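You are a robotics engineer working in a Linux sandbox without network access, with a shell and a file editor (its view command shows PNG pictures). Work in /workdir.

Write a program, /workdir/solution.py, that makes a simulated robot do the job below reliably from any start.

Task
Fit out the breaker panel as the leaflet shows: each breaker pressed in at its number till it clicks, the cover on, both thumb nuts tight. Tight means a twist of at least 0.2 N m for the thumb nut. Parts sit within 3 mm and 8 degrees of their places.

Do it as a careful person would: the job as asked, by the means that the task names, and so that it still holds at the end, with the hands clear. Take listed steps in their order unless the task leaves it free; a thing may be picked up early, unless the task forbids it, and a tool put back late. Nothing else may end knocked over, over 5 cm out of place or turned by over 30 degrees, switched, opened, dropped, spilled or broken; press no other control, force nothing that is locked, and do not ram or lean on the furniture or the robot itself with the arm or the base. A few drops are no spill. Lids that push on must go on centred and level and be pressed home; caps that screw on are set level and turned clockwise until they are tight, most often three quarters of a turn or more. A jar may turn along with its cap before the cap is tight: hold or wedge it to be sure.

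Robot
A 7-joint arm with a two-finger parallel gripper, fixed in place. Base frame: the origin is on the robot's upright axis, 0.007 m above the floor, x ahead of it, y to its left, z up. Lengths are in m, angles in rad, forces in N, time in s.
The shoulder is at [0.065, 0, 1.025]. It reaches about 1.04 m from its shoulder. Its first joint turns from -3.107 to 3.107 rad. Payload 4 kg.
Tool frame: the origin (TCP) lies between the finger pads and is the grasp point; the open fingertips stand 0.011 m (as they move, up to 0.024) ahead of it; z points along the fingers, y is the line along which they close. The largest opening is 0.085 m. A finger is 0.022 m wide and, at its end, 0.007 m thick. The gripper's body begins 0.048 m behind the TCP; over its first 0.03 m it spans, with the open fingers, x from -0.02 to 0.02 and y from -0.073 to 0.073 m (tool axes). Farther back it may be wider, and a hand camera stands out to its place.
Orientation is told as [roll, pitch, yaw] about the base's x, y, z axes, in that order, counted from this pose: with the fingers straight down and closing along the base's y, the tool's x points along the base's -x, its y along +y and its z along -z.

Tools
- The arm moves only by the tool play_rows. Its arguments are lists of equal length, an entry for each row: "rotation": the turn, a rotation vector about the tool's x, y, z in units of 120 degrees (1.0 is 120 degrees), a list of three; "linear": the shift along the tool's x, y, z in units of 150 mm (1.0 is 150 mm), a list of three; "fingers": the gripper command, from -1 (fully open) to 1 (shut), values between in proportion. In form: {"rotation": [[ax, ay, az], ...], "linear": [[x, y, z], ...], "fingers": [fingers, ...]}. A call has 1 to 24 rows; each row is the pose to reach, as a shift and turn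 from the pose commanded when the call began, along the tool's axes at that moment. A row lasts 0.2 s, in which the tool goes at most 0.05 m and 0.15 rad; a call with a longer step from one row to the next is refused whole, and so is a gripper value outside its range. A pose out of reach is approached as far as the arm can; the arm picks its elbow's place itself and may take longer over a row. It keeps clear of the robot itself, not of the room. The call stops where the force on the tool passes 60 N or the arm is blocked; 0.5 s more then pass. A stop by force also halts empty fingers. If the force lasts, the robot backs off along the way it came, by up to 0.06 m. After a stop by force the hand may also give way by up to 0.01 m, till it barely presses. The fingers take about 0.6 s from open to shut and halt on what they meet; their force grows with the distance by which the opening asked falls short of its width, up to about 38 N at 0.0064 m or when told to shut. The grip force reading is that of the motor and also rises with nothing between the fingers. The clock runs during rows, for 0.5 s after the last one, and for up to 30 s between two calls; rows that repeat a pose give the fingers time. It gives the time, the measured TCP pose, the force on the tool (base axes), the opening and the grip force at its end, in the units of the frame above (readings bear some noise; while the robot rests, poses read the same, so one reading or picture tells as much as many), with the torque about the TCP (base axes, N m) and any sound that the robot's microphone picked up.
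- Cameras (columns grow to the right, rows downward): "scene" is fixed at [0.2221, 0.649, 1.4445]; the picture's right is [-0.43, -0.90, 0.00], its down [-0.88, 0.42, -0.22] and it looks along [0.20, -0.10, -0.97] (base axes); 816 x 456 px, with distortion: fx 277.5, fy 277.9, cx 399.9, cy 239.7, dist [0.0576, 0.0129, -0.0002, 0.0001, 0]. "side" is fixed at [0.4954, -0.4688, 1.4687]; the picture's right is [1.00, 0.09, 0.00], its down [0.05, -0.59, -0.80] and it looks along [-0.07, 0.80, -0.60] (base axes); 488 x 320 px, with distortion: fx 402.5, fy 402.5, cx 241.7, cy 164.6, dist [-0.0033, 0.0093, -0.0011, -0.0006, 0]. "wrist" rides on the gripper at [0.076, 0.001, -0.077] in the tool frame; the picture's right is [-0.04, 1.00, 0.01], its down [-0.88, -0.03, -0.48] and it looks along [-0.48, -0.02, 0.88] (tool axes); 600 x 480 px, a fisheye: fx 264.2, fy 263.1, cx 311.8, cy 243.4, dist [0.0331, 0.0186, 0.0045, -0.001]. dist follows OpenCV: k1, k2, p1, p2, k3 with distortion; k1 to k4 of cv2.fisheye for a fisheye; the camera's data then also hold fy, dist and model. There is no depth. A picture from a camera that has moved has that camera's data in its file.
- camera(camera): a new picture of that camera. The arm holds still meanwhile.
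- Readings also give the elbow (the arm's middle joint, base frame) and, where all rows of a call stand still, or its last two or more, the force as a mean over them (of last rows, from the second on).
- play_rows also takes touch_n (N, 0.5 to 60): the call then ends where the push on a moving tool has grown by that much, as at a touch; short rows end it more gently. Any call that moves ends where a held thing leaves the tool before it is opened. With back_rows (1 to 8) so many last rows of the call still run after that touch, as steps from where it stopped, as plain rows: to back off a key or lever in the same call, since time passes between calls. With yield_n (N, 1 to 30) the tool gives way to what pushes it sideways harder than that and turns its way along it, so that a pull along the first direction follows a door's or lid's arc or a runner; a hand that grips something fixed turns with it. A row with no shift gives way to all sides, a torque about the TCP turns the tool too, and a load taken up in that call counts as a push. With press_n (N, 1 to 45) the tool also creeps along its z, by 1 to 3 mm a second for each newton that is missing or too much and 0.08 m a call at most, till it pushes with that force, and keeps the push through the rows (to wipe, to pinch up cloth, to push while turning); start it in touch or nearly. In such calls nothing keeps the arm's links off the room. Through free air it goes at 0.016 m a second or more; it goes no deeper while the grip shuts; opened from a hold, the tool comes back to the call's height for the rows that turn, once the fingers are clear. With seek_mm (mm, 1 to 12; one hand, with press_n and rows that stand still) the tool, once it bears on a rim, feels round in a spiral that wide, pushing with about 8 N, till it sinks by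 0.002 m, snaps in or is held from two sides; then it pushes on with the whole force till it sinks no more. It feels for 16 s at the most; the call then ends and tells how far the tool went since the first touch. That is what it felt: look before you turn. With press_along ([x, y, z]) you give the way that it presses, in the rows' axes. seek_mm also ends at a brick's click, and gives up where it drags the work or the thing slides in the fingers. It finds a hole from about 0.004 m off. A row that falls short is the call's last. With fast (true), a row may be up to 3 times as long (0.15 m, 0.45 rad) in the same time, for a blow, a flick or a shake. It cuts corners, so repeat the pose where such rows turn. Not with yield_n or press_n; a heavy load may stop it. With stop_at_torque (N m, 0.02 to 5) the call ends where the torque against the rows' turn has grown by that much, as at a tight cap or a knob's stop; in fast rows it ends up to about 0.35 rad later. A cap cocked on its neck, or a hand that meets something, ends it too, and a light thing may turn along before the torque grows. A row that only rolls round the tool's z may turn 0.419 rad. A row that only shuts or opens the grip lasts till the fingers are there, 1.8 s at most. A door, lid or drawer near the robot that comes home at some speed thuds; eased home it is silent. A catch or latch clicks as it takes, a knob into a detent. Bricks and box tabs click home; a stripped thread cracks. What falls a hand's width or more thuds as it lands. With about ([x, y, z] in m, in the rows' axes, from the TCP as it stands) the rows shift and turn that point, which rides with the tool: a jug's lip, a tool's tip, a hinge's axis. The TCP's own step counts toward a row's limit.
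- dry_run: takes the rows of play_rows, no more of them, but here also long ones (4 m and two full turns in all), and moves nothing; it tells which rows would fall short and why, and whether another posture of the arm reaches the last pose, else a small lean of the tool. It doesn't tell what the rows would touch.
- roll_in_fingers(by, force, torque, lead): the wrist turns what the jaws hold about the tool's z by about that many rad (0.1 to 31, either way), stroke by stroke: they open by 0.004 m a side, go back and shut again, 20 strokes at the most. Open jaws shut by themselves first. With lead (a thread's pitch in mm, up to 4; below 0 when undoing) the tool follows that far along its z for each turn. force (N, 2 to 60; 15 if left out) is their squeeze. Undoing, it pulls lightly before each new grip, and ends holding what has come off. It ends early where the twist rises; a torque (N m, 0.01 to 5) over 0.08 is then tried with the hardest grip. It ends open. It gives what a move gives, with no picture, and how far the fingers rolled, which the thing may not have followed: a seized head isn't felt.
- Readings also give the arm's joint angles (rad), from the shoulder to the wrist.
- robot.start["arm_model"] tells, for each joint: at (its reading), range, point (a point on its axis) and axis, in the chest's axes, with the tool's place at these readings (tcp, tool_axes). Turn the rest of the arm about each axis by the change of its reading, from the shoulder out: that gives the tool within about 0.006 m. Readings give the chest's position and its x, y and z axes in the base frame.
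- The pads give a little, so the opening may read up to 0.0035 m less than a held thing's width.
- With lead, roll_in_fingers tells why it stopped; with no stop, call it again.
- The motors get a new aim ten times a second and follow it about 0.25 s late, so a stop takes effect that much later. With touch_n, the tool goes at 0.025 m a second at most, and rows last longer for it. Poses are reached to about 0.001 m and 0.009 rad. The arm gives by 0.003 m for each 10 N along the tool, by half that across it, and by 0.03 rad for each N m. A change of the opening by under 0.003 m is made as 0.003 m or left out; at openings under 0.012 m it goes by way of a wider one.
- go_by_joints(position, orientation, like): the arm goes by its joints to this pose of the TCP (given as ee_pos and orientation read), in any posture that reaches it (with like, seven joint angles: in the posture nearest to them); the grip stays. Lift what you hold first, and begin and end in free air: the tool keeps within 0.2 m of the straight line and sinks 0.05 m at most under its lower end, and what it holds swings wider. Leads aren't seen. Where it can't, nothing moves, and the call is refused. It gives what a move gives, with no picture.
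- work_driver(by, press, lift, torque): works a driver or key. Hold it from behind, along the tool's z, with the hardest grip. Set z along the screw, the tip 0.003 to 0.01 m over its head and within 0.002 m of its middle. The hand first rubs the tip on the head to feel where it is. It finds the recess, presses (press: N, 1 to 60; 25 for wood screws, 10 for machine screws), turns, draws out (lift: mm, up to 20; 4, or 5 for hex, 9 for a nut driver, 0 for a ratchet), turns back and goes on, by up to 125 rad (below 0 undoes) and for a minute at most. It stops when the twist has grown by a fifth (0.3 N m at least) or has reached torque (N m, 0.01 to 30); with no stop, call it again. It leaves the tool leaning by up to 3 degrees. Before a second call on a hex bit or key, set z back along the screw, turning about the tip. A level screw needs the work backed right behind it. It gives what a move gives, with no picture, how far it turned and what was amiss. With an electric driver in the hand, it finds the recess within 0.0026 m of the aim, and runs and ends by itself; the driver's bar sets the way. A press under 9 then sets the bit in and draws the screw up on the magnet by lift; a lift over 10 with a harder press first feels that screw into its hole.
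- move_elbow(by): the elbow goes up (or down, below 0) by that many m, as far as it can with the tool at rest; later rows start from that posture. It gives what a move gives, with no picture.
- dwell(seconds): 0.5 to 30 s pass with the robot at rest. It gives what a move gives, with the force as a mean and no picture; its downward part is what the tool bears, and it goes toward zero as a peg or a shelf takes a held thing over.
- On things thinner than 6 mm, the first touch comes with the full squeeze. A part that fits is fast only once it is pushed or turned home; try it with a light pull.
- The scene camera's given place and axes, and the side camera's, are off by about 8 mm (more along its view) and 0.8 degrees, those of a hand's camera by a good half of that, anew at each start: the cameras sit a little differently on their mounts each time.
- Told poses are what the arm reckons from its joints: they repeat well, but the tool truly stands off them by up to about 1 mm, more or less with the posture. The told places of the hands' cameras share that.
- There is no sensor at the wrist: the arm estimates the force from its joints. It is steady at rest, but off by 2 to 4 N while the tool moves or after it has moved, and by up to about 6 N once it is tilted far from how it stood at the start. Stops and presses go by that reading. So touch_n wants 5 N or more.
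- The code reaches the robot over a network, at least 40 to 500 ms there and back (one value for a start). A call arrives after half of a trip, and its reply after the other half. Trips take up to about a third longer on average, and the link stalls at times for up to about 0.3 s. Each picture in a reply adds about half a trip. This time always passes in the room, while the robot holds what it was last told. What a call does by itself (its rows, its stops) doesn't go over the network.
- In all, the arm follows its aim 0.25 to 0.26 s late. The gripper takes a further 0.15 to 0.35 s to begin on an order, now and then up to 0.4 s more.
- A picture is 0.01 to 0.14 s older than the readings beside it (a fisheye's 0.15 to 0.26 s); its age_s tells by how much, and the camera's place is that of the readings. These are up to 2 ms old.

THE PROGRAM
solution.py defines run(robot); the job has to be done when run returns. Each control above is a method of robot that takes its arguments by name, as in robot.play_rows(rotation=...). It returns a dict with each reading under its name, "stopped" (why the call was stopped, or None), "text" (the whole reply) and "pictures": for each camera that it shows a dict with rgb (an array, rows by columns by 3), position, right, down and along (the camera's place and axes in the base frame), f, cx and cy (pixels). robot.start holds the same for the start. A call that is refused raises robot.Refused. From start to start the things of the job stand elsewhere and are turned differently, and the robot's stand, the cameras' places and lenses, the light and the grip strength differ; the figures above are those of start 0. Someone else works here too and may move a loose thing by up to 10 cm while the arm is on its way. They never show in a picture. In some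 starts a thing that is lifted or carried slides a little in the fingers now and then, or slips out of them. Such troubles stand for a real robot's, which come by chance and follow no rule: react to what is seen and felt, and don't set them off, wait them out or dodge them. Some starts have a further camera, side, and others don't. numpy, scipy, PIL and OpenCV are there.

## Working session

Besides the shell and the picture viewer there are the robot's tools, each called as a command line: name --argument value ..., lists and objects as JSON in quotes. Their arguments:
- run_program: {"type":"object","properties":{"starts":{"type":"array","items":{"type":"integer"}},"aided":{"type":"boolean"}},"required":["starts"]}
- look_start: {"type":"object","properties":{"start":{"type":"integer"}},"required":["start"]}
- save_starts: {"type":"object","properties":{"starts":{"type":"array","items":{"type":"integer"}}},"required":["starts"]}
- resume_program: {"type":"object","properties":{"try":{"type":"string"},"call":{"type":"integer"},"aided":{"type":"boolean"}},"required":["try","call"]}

Start 0 reads:
clock: 0.0
ee_pos: [0.0582, 0.4557, 1.0604]
orientation: [0.002, -0.002, 0.0]
contact_force: [0.0, 0.0, 0.0]
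ft_torque: [0.0, 0.0, 0.0]
opening: 0.0851
gripper_force: 0.2
joint angles: [1.588, 0.351, 0.023, 1.379, -0.007, 1.41, 1.574]
elbow: [0.0629, 0.145, 1.42]
chest position: [-0.0, -0.0, 1.0248]
chest axes: [[1.0, -0.0004, 0.0], [0.0004, 1.0, 0.0], [0.0, 0.0, 1.0]]
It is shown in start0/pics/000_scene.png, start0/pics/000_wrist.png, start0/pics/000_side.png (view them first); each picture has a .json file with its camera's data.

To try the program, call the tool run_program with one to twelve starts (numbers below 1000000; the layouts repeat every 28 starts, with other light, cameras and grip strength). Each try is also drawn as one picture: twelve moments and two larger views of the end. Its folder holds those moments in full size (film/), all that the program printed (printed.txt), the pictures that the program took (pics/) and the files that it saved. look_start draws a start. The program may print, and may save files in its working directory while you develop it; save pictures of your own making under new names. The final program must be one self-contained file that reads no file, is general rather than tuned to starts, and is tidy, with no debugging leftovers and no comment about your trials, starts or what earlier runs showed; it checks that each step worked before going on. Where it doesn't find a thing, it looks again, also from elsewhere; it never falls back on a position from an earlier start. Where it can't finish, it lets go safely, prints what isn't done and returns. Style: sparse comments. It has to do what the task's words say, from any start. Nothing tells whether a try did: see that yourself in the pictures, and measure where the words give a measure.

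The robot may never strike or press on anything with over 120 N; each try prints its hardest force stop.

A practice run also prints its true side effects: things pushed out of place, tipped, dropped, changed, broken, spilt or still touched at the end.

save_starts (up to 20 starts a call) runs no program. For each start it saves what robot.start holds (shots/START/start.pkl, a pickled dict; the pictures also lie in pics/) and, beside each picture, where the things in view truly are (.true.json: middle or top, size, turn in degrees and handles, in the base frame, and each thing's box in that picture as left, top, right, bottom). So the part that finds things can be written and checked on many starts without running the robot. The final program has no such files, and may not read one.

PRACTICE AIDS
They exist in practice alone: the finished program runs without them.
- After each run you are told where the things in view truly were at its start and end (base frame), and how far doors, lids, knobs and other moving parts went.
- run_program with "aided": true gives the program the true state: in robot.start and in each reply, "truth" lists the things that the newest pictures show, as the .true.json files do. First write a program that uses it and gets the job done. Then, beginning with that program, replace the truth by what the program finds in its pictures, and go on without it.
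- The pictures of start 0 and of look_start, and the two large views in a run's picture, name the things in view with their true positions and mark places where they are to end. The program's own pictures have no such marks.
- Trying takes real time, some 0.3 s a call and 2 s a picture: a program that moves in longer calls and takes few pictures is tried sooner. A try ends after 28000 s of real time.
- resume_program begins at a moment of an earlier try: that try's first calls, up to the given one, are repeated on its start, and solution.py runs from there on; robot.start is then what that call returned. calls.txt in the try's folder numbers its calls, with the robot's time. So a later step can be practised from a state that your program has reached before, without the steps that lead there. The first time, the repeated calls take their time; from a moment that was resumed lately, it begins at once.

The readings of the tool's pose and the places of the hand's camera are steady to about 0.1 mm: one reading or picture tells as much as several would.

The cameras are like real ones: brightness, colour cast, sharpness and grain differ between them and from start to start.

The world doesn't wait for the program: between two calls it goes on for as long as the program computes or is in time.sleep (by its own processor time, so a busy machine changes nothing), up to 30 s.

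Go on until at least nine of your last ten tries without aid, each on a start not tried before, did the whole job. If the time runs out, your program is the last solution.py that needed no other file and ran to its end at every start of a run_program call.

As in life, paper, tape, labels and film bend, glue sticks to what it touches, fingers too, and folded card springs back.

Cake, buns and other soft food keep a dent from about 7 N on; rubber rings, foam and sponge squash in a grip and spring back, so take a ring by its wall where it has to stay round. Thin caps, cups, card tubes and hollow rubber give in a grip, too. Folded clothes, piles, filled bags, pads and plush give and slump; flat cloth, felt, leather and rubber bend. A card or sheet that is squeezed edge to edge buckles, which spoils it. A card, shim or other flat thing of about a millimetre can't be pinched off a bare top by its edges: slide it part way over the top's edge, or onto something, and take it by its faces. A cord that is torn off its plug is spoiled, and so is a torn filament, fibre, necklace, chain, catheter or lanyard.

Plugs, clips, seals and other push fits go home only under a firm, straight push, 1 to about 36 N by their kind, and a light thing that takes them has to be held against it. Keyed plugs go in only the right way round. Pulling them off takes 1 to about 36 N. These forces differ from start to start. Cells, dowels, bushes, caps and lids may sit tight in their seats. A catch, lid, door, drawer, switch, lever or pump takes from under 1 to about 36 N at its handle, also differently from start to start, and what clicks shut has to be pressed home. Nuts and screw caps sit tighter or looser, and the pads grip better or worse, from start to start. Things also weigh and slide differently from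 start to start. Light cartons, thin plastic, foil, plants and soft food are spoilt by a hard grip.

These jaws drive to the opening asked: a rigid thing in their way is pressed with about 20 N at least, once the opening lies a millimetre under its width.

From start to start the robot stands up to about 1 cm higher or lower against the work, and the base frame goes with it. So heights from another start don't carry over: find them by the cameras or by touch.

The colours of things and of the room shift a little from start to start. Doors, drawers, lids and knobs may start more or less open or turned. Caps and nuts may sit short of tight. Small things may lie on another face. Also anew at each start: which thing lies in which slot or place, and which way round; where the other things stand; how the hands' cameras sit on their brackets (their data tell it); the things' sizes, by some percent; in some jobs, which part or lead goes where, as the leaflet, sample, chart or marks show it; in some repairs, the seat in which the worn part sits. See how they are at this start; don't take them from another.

```bash
cd /workdir && ls -laR . | head -50 && cat start0/pics/*.json && nproc && free -g && python3 -V && pip list 2>/dev/null
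```

```text
.:
total 16
drwxr-xr-x  4 agent agent 4096 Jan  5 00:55 .
drwxr-xr-x 22 root  root  4096 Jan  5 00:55 ..
drwxr-xr-x  2 agent agent 4096 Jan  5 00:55 pics
drwxr-xr-x  3 agent agent 4096 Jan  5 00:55 start0

./pics:
total 8
drwxr-xr-x 2 agent agent 4096 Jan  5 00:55 .
drwxr-xr-x 4 agent agent 4096 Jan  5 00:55 ..

./start0:
total 12
drwxr-xr-x 3 agent agent 4096 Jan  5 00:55 .
drwxr-xr-x 4 agent agent 4096 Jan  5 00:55 ..
drwxr-xr-x 2 agent agent 4096 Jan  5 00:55 pics

./start0/pics:
total 1148
drwxr-xr-x 2 agent agent   4096 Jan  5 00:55 .
drwxr-xr-x 3 agent agent   4096 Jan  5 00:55 ..
-rw-r--r-- 1 agent agent    275 Jan  1  1970 000_scene.json
-rw-r--r-- 1 agent agent 539516 Jan  1  1970 000_scene.png
-rw-r--r-- 1 agent agent    274 Jan  1  1970 000_side.json
-rw-r--r-- 1 agent agent 238858 Jan  1  1970 000_side.png
-rw-r--r-- 1 agent agent    273 Jan  1  1970 000_wrist.json
-rw-r--r-- 1 agent agent 369462 Jan  1  1970 000_wrist.png
{"position": [0.2221, 0.649, 1.4445], "right": [-0.4279, -0.9038, 0.0], "down": [-0.8807, 0.4169, -0.2249], "along": [0.2032, -0.0962, -0.9744], "f": 277.5, "cx": 399.9, "cy": 239.7, "fy": 277.9, "dist": [0.0576, 0.0129, -0.0002, 0.0001, 0], "model": "radial", "age_s": 0.09}{"position": [0.4954, -0.4688, 1.4687], "right": [0.9957, 0.0922, 0.0], "down": [0.0549, -0.5928, -0.8035], "along": [-0.0741, 0.8, -0.5953], "f": 402.5, "cx": 241.7, "cy": 164.6, "fy": 402.5, "dist": [-0.0033, 0.0093, -0.0011, -0.0006, 0], "model": "radial", "age_s": 0.11}{"position": [-0.0182, 0.4564, 1.138], "right": [0.0384, 0.9992, -0.0038], "down": [0.8775, -0.032, 0.4786], "along": [0.4781, -0.0217, -0.878], "f": 264.2, "cx": 311.8, "cy": 243.4, "fy": 263.1, "dist": [0.0331, 0.0186, 0.0045, -0.001], "model": "fisheye", "age_s": 0.181}2
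               total        used        free      shared  buff/cache   available
Mem:               3           0           3           0           0           3
Swap:              0           0           0
Python 3.13.15
```

View /workdir/start0/pics/000_scene.png

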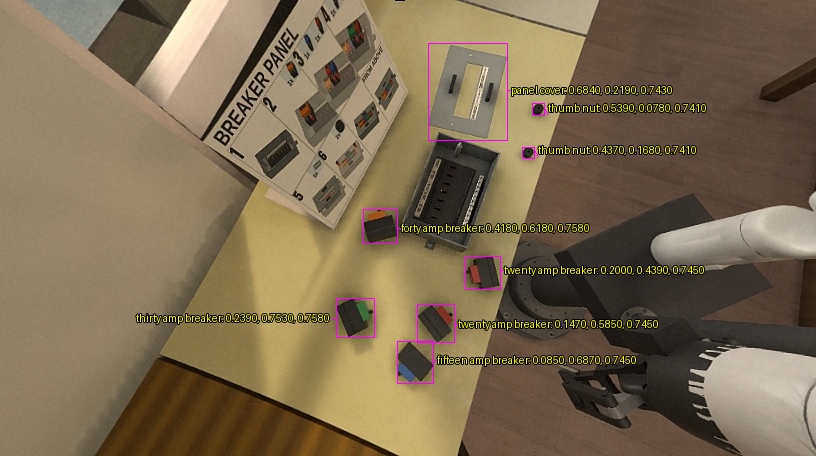

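View /workdir/start0/pics/000_wrist.png

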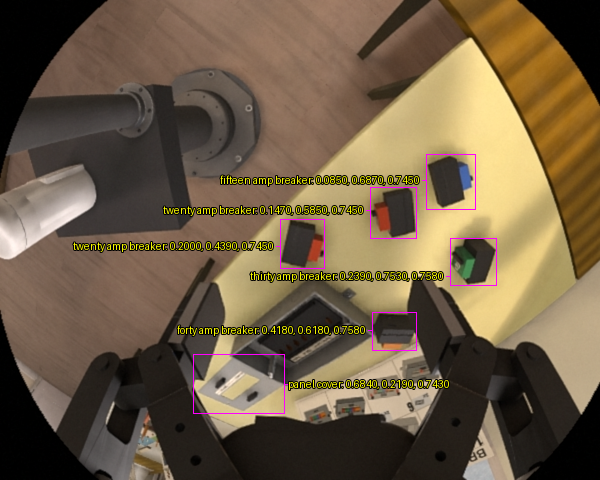

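View /workdir/start0/pics/000_side.png

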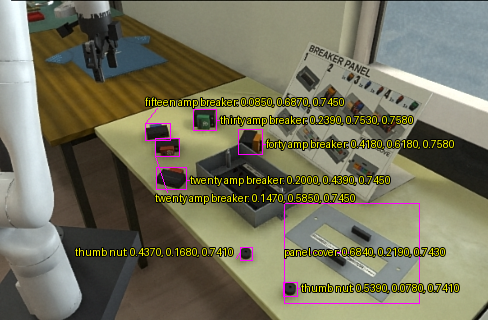

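save_starts --starts '[0,1,2,3,4,5,6,7,8,9,10,11,12,13,14,15,16,17,18,19]'

```text
shots/0: start.pkl, pics/000_scene.true.json, pics/000_wrist.true.json, pics/000_side.true.json
shots/1: start.pkl, pics/000_scene.true.json, pics/000_wrist.true.json, pics/000_side.true.json
shots/2: start.pkl, pics/000_scene.true.json, pics/000_wrist.true.json, pics/000_side.true.json
shots/3: start.pkl, pics/000_scene.true.json, pics/000_wrist.true.json, pics/000_side.true.json
shots/4: start.pkl, pics/000_scene.true.json, pics/000_wrist.true.json, pics/000_side.true.json
shots/5: start.pkl, pics/000_scene.true.json, pics/000_wrist.true.json, pics/000_side.true.json
shots/6: start.pkl, pics/000_scene.true.json, pics/000_wrist.true.json, pics/000_side.true.json
shots/7: start.pkl, pics/000_scene.true.json, pics/000_wrist.true.json, pics/000_side.true.json
shots/8: start.pkl, pics/000_scene.true.json, pics/000_wrist.true.json, pics/000_side.true.json
shots/9: start.pkl, pics/000_scene.true.json, pics/000_wrist.true.json, pics/000_side.true.json
shots/10: start.pkl, pics/000_scene.true.json, pics/000_wrist.true.json, pics/000_side.true.json
shots/11: start.pkl, pics/000_scene.true.json, pics/000_wrist.true.json, pics/000_side.true.json
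shots/12: start.pkl, pics/000_scene.true.json, pics/000_wrist.true.json, pics/000_side.true.json
shots/13: start.pkl, pics/000_scene.true.json, pics/000_wrist.true.json, pics/000_side.true.json
shots/14: start.pkl, pics/000_scene.true.json, pics/000_wrist.true.json, pics/000_side.true.json
shots/15: start.pkl, pics/000_scene.true.json, pics/000_wrist.true.json, pics/000_side.true.json
shots/16: start.pkl, pics/000_scene.true.json, pics/000_wrist.true.json, pics/000_side.true.json
shots/17: start.pkl, pics/000_scene.true.json, pics/000_wrist.true.json, pics/000_side.true.json
shots/18: start.pkl, pics/000_scene.true.json, pics/000_wrist.true.json, pics/000_side.true.json
shots/19: start.pkl, pics/000_scene.true.json, pics/000_wrist.true.json, pics/000_side.true.json
```

```bash
cd /workdir && ls -R shots | head -40; ls pics | head; python3 -c "
import numpy, scipy, cv2, PIL
print(numpy.__version__, scipy.__version__, cv2.__version__, PIL.__version__)"; python3 -c "import matplotlib" ; python3 -c "import torch"; python3 -c "import sklearn"; which gcc g++
```

```text
shots:
0
1
10
11
12
13
14
15
16
17
18
19
2
3
4
5
6
7
8
9

shots/0:
pics
start.pkl

shots/0/pics:
000_scene.json
000_scene.png
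000_scene.true.json
000_side.json
000_side.png
000_side.true.json
000_wrist.json
000_wrist.png
000_wrist.true.json

shots/1:
pics
start.pkl
2.3.5 1.16.1 4.12.0 12.3.0Traceback (most recent call last):
  File "<string>", line 1, in <module>
    import matplotlib
ModuleNotFoundError: No module named 'matplotlib'
Traceback (most recent call last):
  File "<string>", line 1, in <module>
    import torch
ModuleNotFoundError: No module named 'torch'
Traceback (most recent call last):
  File "<string>", line 1, in <module>
    import sklearn
ModuleNotFoundError: No module named 'sklearn'
which: no gcc in (/usr/local/sbin:/usr/local/bin:/usr/sbin:/usr/bin:/sbin:/bin)
which: no g++ in (/usr/local/sbin:/usr/local/bin:/usr/sbin:/usr/bin:/sbin:/bin)
```

save_starts --starts '[20,21,22,23,24,25,26,27,28,29,30,31,32,33,34,35,36,37,38,39]'

```text
shots/20: start.pkl, pics/000_scene.true.json, pics/000_wrist.true.json, pics/000_side.true.json
shots/21: start.pkl, pics/000_scene.true.json, pics/000_wrist.true.json, pics/000_side.true.json
shots/22: start.pkl, pics/000_scene.true.json, pics/000_wrist.true.json, pics/000_side.true.json
shots/23: start.pkl, pics/000_scene.true.json, pics/000_wrist.true.json, pics/000_side.true.json
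shots/24: start.pkl, pics/000_scene.true.json, pics/000_wrist.true.json, pics/000_side.true.json
shots/25: start.pkl, pics/000_scene.true.json, pics/000_wrist.true.json, pics/000_side.true.json
shots/26: start.pkl, pics/000_scene.true.json, pics/000_wrist.true.json, pics/000_side.true.json
shots/27: start.pkl, pics/000_scene.true.json, pics/000_wrist.true.json, pics/000_side.true.json
shots/28: start.pkl, pics/000_scene.true.json, pics/000_wrist.true.json, pics/000_side.true.json
shots/29: start.pkl, pics/000_scene.true.json, pics/000_wrist.true.json, pics/000_side.true.json
shots/30: start.pkl, pics/000_scene.true.json, pics/000_wrist.true.json, pics/000_side.true.json
shots/31: start.pkl, pics/000_scene.true.json, pics/000_wrist.true.json, pics/000_side.true.json
shots/32: start.pkl, pics/000_scene.true.json, pics/000_wrist.true.json, pics/000_side.true.json
shots/33: start.pkl, pics/000_scene.true.json, pics/000_wrist.true.json, pics/000_side.true.json
shots/34: start.pkl, pics/000_scene.true.json, pics/000_wrist.true.json, pics/000_side.true.json
shots/35: start.pkl, pics/000_scene.true.json, pics/000_wrist.true.json, pics/000_side.true.json
shots/36: start.pkl, pics/000_scene.true.json, pics/000_wrist.true.json, pics/000_side.true.json
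shots/37: start.pkl, pics/000_scene.true.json, pics/000_wrist.true.json, pics/000_side.true.json
shots/38: start.pkl, pics/000_scene.true.json, pics/000_wrist.true.json, pics/000_side.true.json
shots/39: start.pkl, pics/000_scene.true.json, pics/000_wrist.true.json, pics/000_side.true.json
```

```bash
cd /workdir && cat shots/0/pics/000_scene.true.json; echo; python3 -c "
import pickle
s=pickle.load(open('shots/0/start.pkl','rb'))
for k,v in s.items():
    if k=='pictures':
        for c,p in v.items(): print(c,{a:(b if a!='rgb' else b.shape) for a,b in p.items()})
    else: print(k,v)
"
```

```text
{"time_s": 0.0, "things": [{"name": "panel cover", "centre": [0.684, 0.219, 0.743], "size": [0.272, 0.173, 0.02], "yaw": -40.0, "tilt": 0, "foot_top_z": [0.733, 0.753], "box": [428, 43, 507, 140]}, {"name": "forty amp breaker", "centre": [0.418, 0.618, 0.758], "size": [0.05, 0.073, 0.069], "yaw": 171.0, "tilt": 90, "foot_top_z": [0.733, 0.782], "box": [363, 209, 397, 243]}, {"name": "twenty amp breaker", "centre": [0.2, 0.439, 0.745], "size": [0.024, 0.073, 0.069], "yaw": -106.0, "tilt": 90, "foot_top_z": [0.733, 0.757], "box": [465, 256, 500, 289]}, {"name": "fifteen amp breaker", "centre": [0.085, 0.687, 0.745], "size": [0.024, 0.073, 0.069], "yaw": -67.0, "tilt": 90, "foot_top_z": [0.733, 0.757], "box": [397, 341, 433, 383]}, {"name": "thirty amp breaker", "centre": [0.239, 0.753, 0.758], "size": [0.05, 0.073, 0.069], "yaw": 91.0, "tilt": 90, "foot_top_z": [0.733, 0.782], "box": [336, 298, 374, 337]}, {"name": "twenty amp breaker", "centre": [0.147, 0.585, 0.745], "size": [0.024, 0.073, 0.069], "yaw": 103.0, "tilt": 90, "foot_top_z": [0.733, 0.757], "box": [417, 304, 454, 342]}, {"name": "thumb nut", "centre": [0.437, 0.168, 0.741], "size": [0.027, 0.027, 0.016], "yaw":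 -135.0, "tilt": 0, "foot_top_z": [0.733, 0.749], "box": [522, 147, 534, 158]}, {"name": "thumb nut", "centre": [0.539, 0.078, 0.741], "size": [0.027, 0.027, 0.016], "yaw": -164.0, "tilt": 0, "foot_top_z": [0.733, 0.749], "box": [532, 103, 544, 115]}]}
stopped None
text clock: 0.0
ee_pos: [0.0582, 0.4557, 1.0604]
orientation: [0.002, -0.002, 0.0]
contact_force: [0.0, 0.0, 0.0]
ft_torque: [0.0, 0.0, 0.0]
opening: 0.0851
gripper_force: 0.2
joint angles: [1.588, 0.351, 0.023, 1.379, -0.007, 1.41, 1.574]
elbow: [0.0629, 0.145, 1.42]
chest position: [-0.0, -0.0, 1.0248]
chest axes: [[1.0, -0.0004, 0.0], [0.0004, 1.0, 0.0], [0.0, 0.0, 1.0]]
clock 0.0
ee_pos [0.0582, 0.4557, 1.0604]
orientation [0.002, -0.002, 0.0]
contact_force [0.0, 0.0, 0.0]
ft_torque [0.0, 0.0, 0.0]
opening 0.0851
gripper_force 0.2
joint angles [1.588, 0.351, 0.023, 1.379, -0.007, 1.41, 1.574]
elbow [0.0629, 0.145, 1.42]
chest position [-0.0, -0.0, 1.0248]
chest axes [[1.0, -0.0004, 0.0], [0.0004, 1.0, 0.0], [0.0, 0.0, 1.0]]
scene {'position': array([0.2221, 0.649 , 1.4445]), 'right': array([-0.4279, -0.9038,  0.    ]), 'down': array([-0.8807,  0.4169, -0.2249]), 'along': array([ 0.2032, -0.0962, -0.9744]), 'f': 277.5, 'cx': 399.9, 'cy': 239.7, 'fy': 277.9, 'dist': array([ 0.0576,  0.0129, -0.0002,  0.0001,  0.    ]), 'model': 'radial', 'age_s': 0.09, 'rgb': (456, 816, 3)}
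wrist {'position': array([-0.0182,  0.4564,  1.138 ]), 'right': array([ 0.0384,  0.9992, -0.0038]), 'down': array([ 0.8775, -0.032 ,  0.4786]), 'along': array([ 0.4781, -0.0217, -0.878 ]), 'f': 264.2, 'cx': 311.8, 'cy': 243.4, 'fy': 263.1, 'dist': array([ 0.0331,  0.0186,  0.0045, -0.001 ]), 'model': 'fisheye', 'age_s': 0.181, 'rgb': (480, 600, 3)}
side {'position': array([ 0.4954, -0.4688,  1.4687]), 'right': array([0.9957, 0.0922, 0.    ]), 'down': array([ 0.0549, -0.5928, -0.8035]), 'along': array([-0.0741,  0.8   , -0.5953]), 'f': 402.5, 'cx': 241.7, 'cy': 164.6, 'fy': 402.5, 'dist': array([-0.0033,  0.0093, -0.0011, -0.0006,  0.    ]), 'model': 'radial', 'age_s': 0.11, 'rgb': (320, 488, 3)}
arm_model {'at': [1.58808, 0.35151, 0.02199, 1.37864, -0.00646, 1.4104, 1.57464], 'range': [[-3.05433, 3.05433], [-2.19911, 2.19911], [-3.05433, 3.05433], [0.03491, 2.53073], [-3.05433, 3.05433], [-2.04204, 2.04204], [-3.05433, 3.05433]], 'point': [[0.06, 0.0, -0.1284], [0.0654, 0.0001, 0.0], [0.0705, 0.0726, 0.1975], [0.0629, 0.145, 0.395], [0.0574, 0.3509, 0.3619], [0.0577, 0.4554, 0.3451], [0.0578, 0.4557, 0.1777]], 'axis': [[0.0, 0.0, 1.0], [-0.9999, -0.0173, 0.0], [0.0059, -0.3442, -0.9389], [-1.0, 0.0034, -0.0076], [-0.0045, -0.9873, 0.1585], [-1.0, 0.0044, -0.0013], [-0.0013, -0.0012, 1.0]], 'slides': [False, False, False, False, False, False, False], 'tcp': [0.058, 0.4558, 0.0356], 'tool_axes': [[-1.0, 0.0005, -0.0013], [0.0005, 1.0, 0.0012], [0.0013, 0.0012, -1.0]]}
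```

```bash
cd /workdir && mkdir -p v && cat > mont.py <<'E'
import sys,cv2,numpy as np
def mont(ims,cols,out,scale=1,labels=None):
    ims=[cv2.imread(i) if isinstance(i,str) else i for i in ims]
    if scale!=1: ims=[cv2.resize(i,None,fx=scale,fy=scale,interpolation=cv2.INTER_CUBIC if scale>1 else cv2.INTER_AREA) for i in ims]
    h=max(i.shape[0] for i in ims);w=max(i.shape[1] for i in ims)
    rows=(len(ims)+cols-1)//cols
    M=np.zeros((rows*h,cols*w,3),np.uint8)
    for k,i in enumerate(ims):
        if i.ndim==2:i=cv2.cvtColor(i,cv2.COLOR_GRAY2BGR)
        i=i.copy()
        if labels: cv2.putText(i,str(labels[k]),(3,16),0,0.55,(0,255,255),2)
        M[k//cols*h:k//cols*h+i.shape[0],k%cols*w:k%cols*w+i.shape[1]]=i
    cv2.imwrite(out,M)
if __name__=='__main__':
    mont(sys.argv[4:],int(sys.argv[2]),sys.argv[1],float(sys.argv[3]))
E
python3 -c "
from mont import *
for k in range(5):
    r=range(k*6,k*6+6)
    mont([f'shots/{i}/pics/000_scene.png' for i in r],2,f'v/sc{k}.png',1,list(r))
import pickle,json
for i in range(40):
    s=pickle.load(open(f'shots/{i}/start.pkl','rb'))
    p=s['pictures']
    print(i,s['ee_pos'],s['orientation'],s['chest position'],list(p),p['scene']['position'],p['scene']['along'],p['scene']['f'],p['scene']['rgb'].shape,p['wrist']['f'],p['wrist']['rgb'].shape)
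"
```

```text
0 [0.0582, 0.4557, 1.0604] [0.002, -0.002, 0.0] [-0.0, -0.0, 1.0248] ['scene', 'wrist', 'side'] [0.2221 0.649  1.4445] [ 0.2032 -0.0962 -0.9744] 277.5 (456, 816, 3) 264.2 (480, 600, 3)
1 [0.4781, -0.1841, 1.0305] [0.0, 0.0, 0.002] [-0.0, 0.0, 1.0248] ['scene', 'wrist', 'side'] [0.4016 0.6437 1.4548] [ 0.1508 -0.603  -0.7834] 278.8 (456, 816, 3) 246.6 (480, 600, 3)
2 [0.1791, 0.4236, 1.0626] [0.0, 0.0, 0.0] [0.0, 0.0, 1.0249] ['scene', 'wrist', 'side'] [0.2219 0.6476 1.4469] [ 0.184  -0.225  -0.9568] 317.6 (456, 816, 3) 257.7 (480, 600, 3)
3 [0.472, 0.2695, 1.0188] [0.0, -0.002, 0.002] [0.0001, 0.0, 1.0249] ['scene', 'wrist', 'side'] [ 0.3952 -0.6435  1.2878] [-0.4638  0.6132 -0.6394] 238.3 (456, 816, 3) 264.3 (480, 600, 3)
4 [-0.0499, 0.3734, 1.0802] [0.003, 0.0, 0.002] [-0.0001, -0.0001, 1.0248] ['scene', 'wrist', 'side'] [0.2182 0.6463 1.4471] [-0.1739 -0.3545 -0.9188] 298.3 (456, 816, 3) 280.4 (480, 600, 3)
5 [0.0119, 0.3759, 1.0897] [-0.001, 0.0, 0.0] [0.0001, 0.0001, 1.0247] ['scene', 'wrist', 'side'] [0.2212 0.6489 1.4547] [ 0.1145 -0.104  -0.988 ] 249.0 (456, 816, 3) 258.5 (480, 600, 3)
6 [0.4849, 0.1177, 1.0204] [0.002, -0.001, 0.0] [-0.0001, -0.0001, 1.0249] ['scene', 'wrist', 'side'] [0.2192 0.6459 1.4616] [-0.0788 -0.3904 -0.9173] 294.0 (456, 816, 3) 260.0 (480, 600, 3)
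7 [0.4435, -0.1553, 1.1072] [0.0, -0.002, 0.0] [0.0001, -0.0, 1.0249] ['scene', 'wrist', 'side'] [0.2249 0.4952 1.4488] [ 0.4716 -0.4566 -0.7544] 358.9 (456, 816, 3) 275.8 (480, 600, 3)
8 [0.4331, 0.1547, 1.1011] [0.0, 0.0, 0.002] [0.0001, 0.0, 1.0248] ['scene', 'wrist', 'side'] [0.225  0.4949 1.2915] [ 0.4789 -0.4903 -0.7282] 278.1 (456, 816, 3) 290.6 (480, 600, 3)
9 [0.2538, 0.3437, 1.0109] [0.002, 0.0, -0.002] [-0.0, -0.0, 1.0246] ['scene', 'wrist', 'side'] [0.3988 0.6449 1.4488] [-0.1218 -0.4812 -0.8681] 267.3 (456, 816, 3) 275.2 (480, 600, 3)
10 [0.4859, 0.0432, 1.037] [-0.002, -0.002, -0.002] [0.0, -0.0001, 1.0248] ['scene', 'wrist', 'side'] [0.0551 0.5005 1.4563] [ 0.4834  0.0533 -0.8738] 326.3 (456, 816, 3) 259.0 (480, 600, 3)
11 [0.3816, 0.2557, 1.1201] [0.0, 0.0, 0.0] [-0.0001, -0.0001, 1.0246] ['scene', 'wrist', 'side'] [0.227  0.6481 1.2995] [ 0.6726 -0.1863 -0.7162] 285.1 (456, 816, 3) 264.5 (480, 600, 3)
12 [0.4147, 0.1998, 1.1188] [0.0, -0.003, -0.002] [0.0001, -0.0002, 1.025] ['scene', 'wrist', 'side'] [0.2206 0.4981 1.4592] [ 0.0568 -0.1791 -0.9822] 268.5 (456, 816, 3) 260.3 (480, 600, 3)
13 [0.473, 0.2674, 1.0317] [0.0, 0.0, 0.0] [-0.0, -0.0002, 1.0249] ['scene', 'wrist', 'side'] [0.0555 0.4972 1.4472] [ 0.5281 -0.2732 -0.804 ] 363.1 (456, 816, 3) 278.9 (480, 600, 3)
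14 [0.2964, 0.3518, 1.0145] [0.002, 0.0, 0.0] [-0.0002, -0.0001, 1.0247] ['scene', 'wrist', 'side'] [ 0.0496 -0.4919  1.2855] [-0.0332  0.7676 -0.6401] 285.1 (456, 816, 3) 256.2 (480, 600, 3)
15 [0.4304, 0.1598, 1.0436] [0.0, 0.0, -0.002] [0.0001, 0.0002, 1.0248] ['scene', 'wrist', 'side'] [0.0557 0.6482 1.4487] [ 0.5419 -0.1706 -0.8229] 238.4 (456, 816, 3) 272.9 (480, 600, 3)
16 [0.3611, -0.2714, 1.0896] [0.0, 0.0, 0.0] [-0.0, 0.0001, 1.0246] ['scene', 'wrist', 'side'] [0.4044 0.4958 1.2938] [ 0.4165 -0.4    -0.8164] 330.9 (456, 816, 3) 247.3 (480, 600, 3)
17 [0.2847, 0.3582, 1.1128] [0.0, 0.0, 0.0] [-0.0, 0.0002, 1.0249] ['scene', 'wrist', 'side'] [0.3982 0.4975 1.4566] [-0.1727 -0.2363 -0.9562] 327.6 (456, 816, 3) 268.1 (480, 600, 3)
18 [0.3292, 0.3213, 1.103] [0.002, 0.0, 0.0] [0.0002, 0.0001, 1.0247] ['scene', 'wrist', 'side'] [0.0495 0.499  1.289 ] [-0.0501 -0.0907 -0.9946] 276.7 (456, 816, 3) 281.8 (480, 600, 3)
19 [0.0905, 0.4508, 1.0175] [0.002, 0.0, 0.0] [0.0, 0.0, 1.0247] ['scene', 'wrist', 'side'] [0.2216 0.6486 1.285 ] [ 0.1511 -0.1391 -0.9787] 253.0 (456, 816, 3) 262.4 (480, 600, 3)
20 [0.2272, -0.3997, 1.0797] [0.0, 0.0, -0.002] [0.0002, -0.0003, 1.0248] ['scene', 'wrist', 'side'] [ 0.2222 -0.499   1.2993] [ 0.2097  0.1001 -0.9726] 299.6 (456, 816, 3) 264.7 (480, 600, 3)
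21 [0.3783, 0.3615, 1.0204] [0.002, 0.002, -0.003] [-0.0001, -0.0001, 1.0248] ['scene', 'wrist', 'side'] [0.0486 0.6463 1.4598] [-0.1375 -0.3471 -0.9277] 280.1 (456, 816, 3) 267.5 (480, 600, 3)
22 [0.3171, 0.3116, 1.0313] [0.0, 0.0, 0.002] [0.0, -0.0, 1.0248] ['scene', 'wrist', 'side'] [0.4058 0.6471 1.4518] [ 0.5514 -0.2703 -0.7892] 286.3 (456, 816, 3) 268.0 (480, 600, 3)
23 [0.326, 0.3811, 1.0431] [0.0, 0.0, 0.0] [0.0002, 0.0001, 1.0249] ['scene', 'wrist', 'side'] [0.3976 0.4988 1.4465] [-0.2251 -0.1115 -0.9679] 290.6 (456, 816, 3) 278.9 (480, 600, 3)
24 [0.2285, 0.3697, 1.0941] [-0.002, 0.001, -0.005] [-0.0002, -0.0001, 1.0247] ['scene', 'wrist', 'side'] [0.3976 0.6495 1.4576] [-0.2218 -0.0445 -0.9741] 269.9 (456, 816, 3) 257.9 (480, 600, 3)
25 [0.4676, 0.0752, 1.0716] [0.0, -0.002, 0.0] [-0.0001, 0.0, 1.0248] ['scene', 'wrist', 'side'] [0.2254 0.497  1.4573] [ 0.513  -0.2854 -0.8096] 318.9 (456, 816, 3) 270.5 (480, 600, 3)
26 [0.3706, 0.272, 1.1076] [0.002, 0.0, 0.0] [-0.0002, 0.0001, 1.0249] ['scene', 'wrist', 'side'] [ 0.0575 -0.4959  1.4606] [ 0.7161  0.3882 -0.58  ] 311.1 (456, 816, 3) 269.3 (480, 600, 3)
27 [0.3427, 0.2484, 1.0215] [0.0, 0.0, 0.002] [-0.0, 0.0002, 1.0249] ['scene', 'wrist', 'side'] [0.3956 0.6464 1.4454] [-0.4184 -0.3386 -0.8428] 305.9 (456, 816, 3) 257.7 (480, 600, 3)
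28 [0.4863, 0.0647, 1.0361] [0.0, 0.0, -0.002] [-0.0001, 0.0, 1.0249] ['scene', 'wrist', 'side'] [0.0555 0.6486 1.4458] [ 0.5197 -0.1317 -0.8441] 319.9 (456, 816, 3) 257.5 (480, 600, 3)
29 [0.4616, 0.0787, 1.0235] [0.0, -0.002, 0.0] [-0.0002, 0.0002, 1.0248] ['scene', 'wrist', 'side'] [0.2236 0.496  1.294 ] [ 0.3431 -0.3869 -0.8559] 250.5 (456, 816, 3) 282.1 (480, 600, 3)
30 [0.162, 0.4361, 1.0868] [0.0, 0.0, 0.0] [0.0001, -0.0002, 1.0246] ['scene', 'wrist', 'side'] [0.3989 0.5    1.2865] [-1.005e-01  3.000e-04 -9.949e-01] 260.6 (456, 816, 3) 260.5 (480, 600, 3)
31 [0.5027, -0.2068, 1.0004] [0.0, -0.001, -0.004] [0.0001, -0.0001, 1.0249] ['scene', 'wrist', 'side'] [0.0556 0.497  1.4462] [ 0.5331 -0.2876 -0.7956] 344.4 (456, 816, 3) 277.9 (480, 600, 3)
32 [0.1588, 0.341, 1.1019] [0.0, -0.001, -0.002] [-0.0002, 0.0001, 1.0248] ['scene', 'wrist', 'side'] [0.2208 0.499  1.4463] [ 0.0774 -0.0966 -0.9923] 295.8 (456, 816, 3) 251.8 (480, 600, 3)
33 [0.305, 0.3281, 1.0615] [0.0, 0.0, 0.002] [0.0, -0.0, 1.0248] ['scene', 'wrist', 'side'] [0.2199 0.6478 1.4548] [-0.0056 -0.2143 -0.9767] 304.5 (456, 816, 3) 291.1 (480, 600, 3)
34 [0.4598, 0.0104, 1.0793] [0.0, 0.0, -0.001] [0.0, -0.0, 1.0248] ['scene', 'wrist', 'side'] [0.0508 0.6464 1.3014] [ 0.0822 -0.3441 -0.9353] 236.0 (456, 816, 3) 267.0 (480, 600, 3)
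35 [0.4995, -0.2144, 1.0041] [0.0, -0.001, -0.002] [-0.0001, 0.0, 1.0249] ['scene', 'wrist', 'side'] [0.4043 0.4951 1.2885] [ 0.4105 -0.4694 -0.7818] 265.1 (456, 816, 3) 257.8 (480, 600, 3)
36 [0.4301, 0.1619, 1.0811] [0.0, 0.0, 0.002] [0.0, 0.0, 1.0247] ['scene', 'wrist', 'side'] [ 0.227  -0.6467  1.4519] [ 0.6617  0.3141 -0.6808] 308.6 (456, 816, 3) 255.9 (480, 600, 3)
37 [0.3303, 0.3582, 1.0567] [0.0, -0.002, 0.002] [0.0, -0.0, 1.025] ['scene', 'wrist', 'side'] [0.4004 0.6432 1.2899] [ 0.0354 -0.6449 -0.7634] 379.9 (456, 816, 3) 276.9 (480, 600, 3)
38 [0.2377, 0.3942, 1.0725] [0.002, 0.0, -0.001] [0.0, -0.0001, 1.0247] ['scene', 'wrist', 'side'] [0.3996 0.4992 1.455 ] [-0.029  -0.0789 -0.9965] 300.7 (456, 816, 3) 257.8 (480, 600, 3)
39 [0.4966, -0.1268, 1.0339] [-0.002, 0.0, 0.0] [0.0001, -0.0001, 1.0249] ['scene', 'wrist', 'side'] [0.2252 0.6464 1.4587] [ 0.4954 -0.3446 -0.7974] 369.9 (456, 816, 3) 272.0 (480, 600, 3)
```

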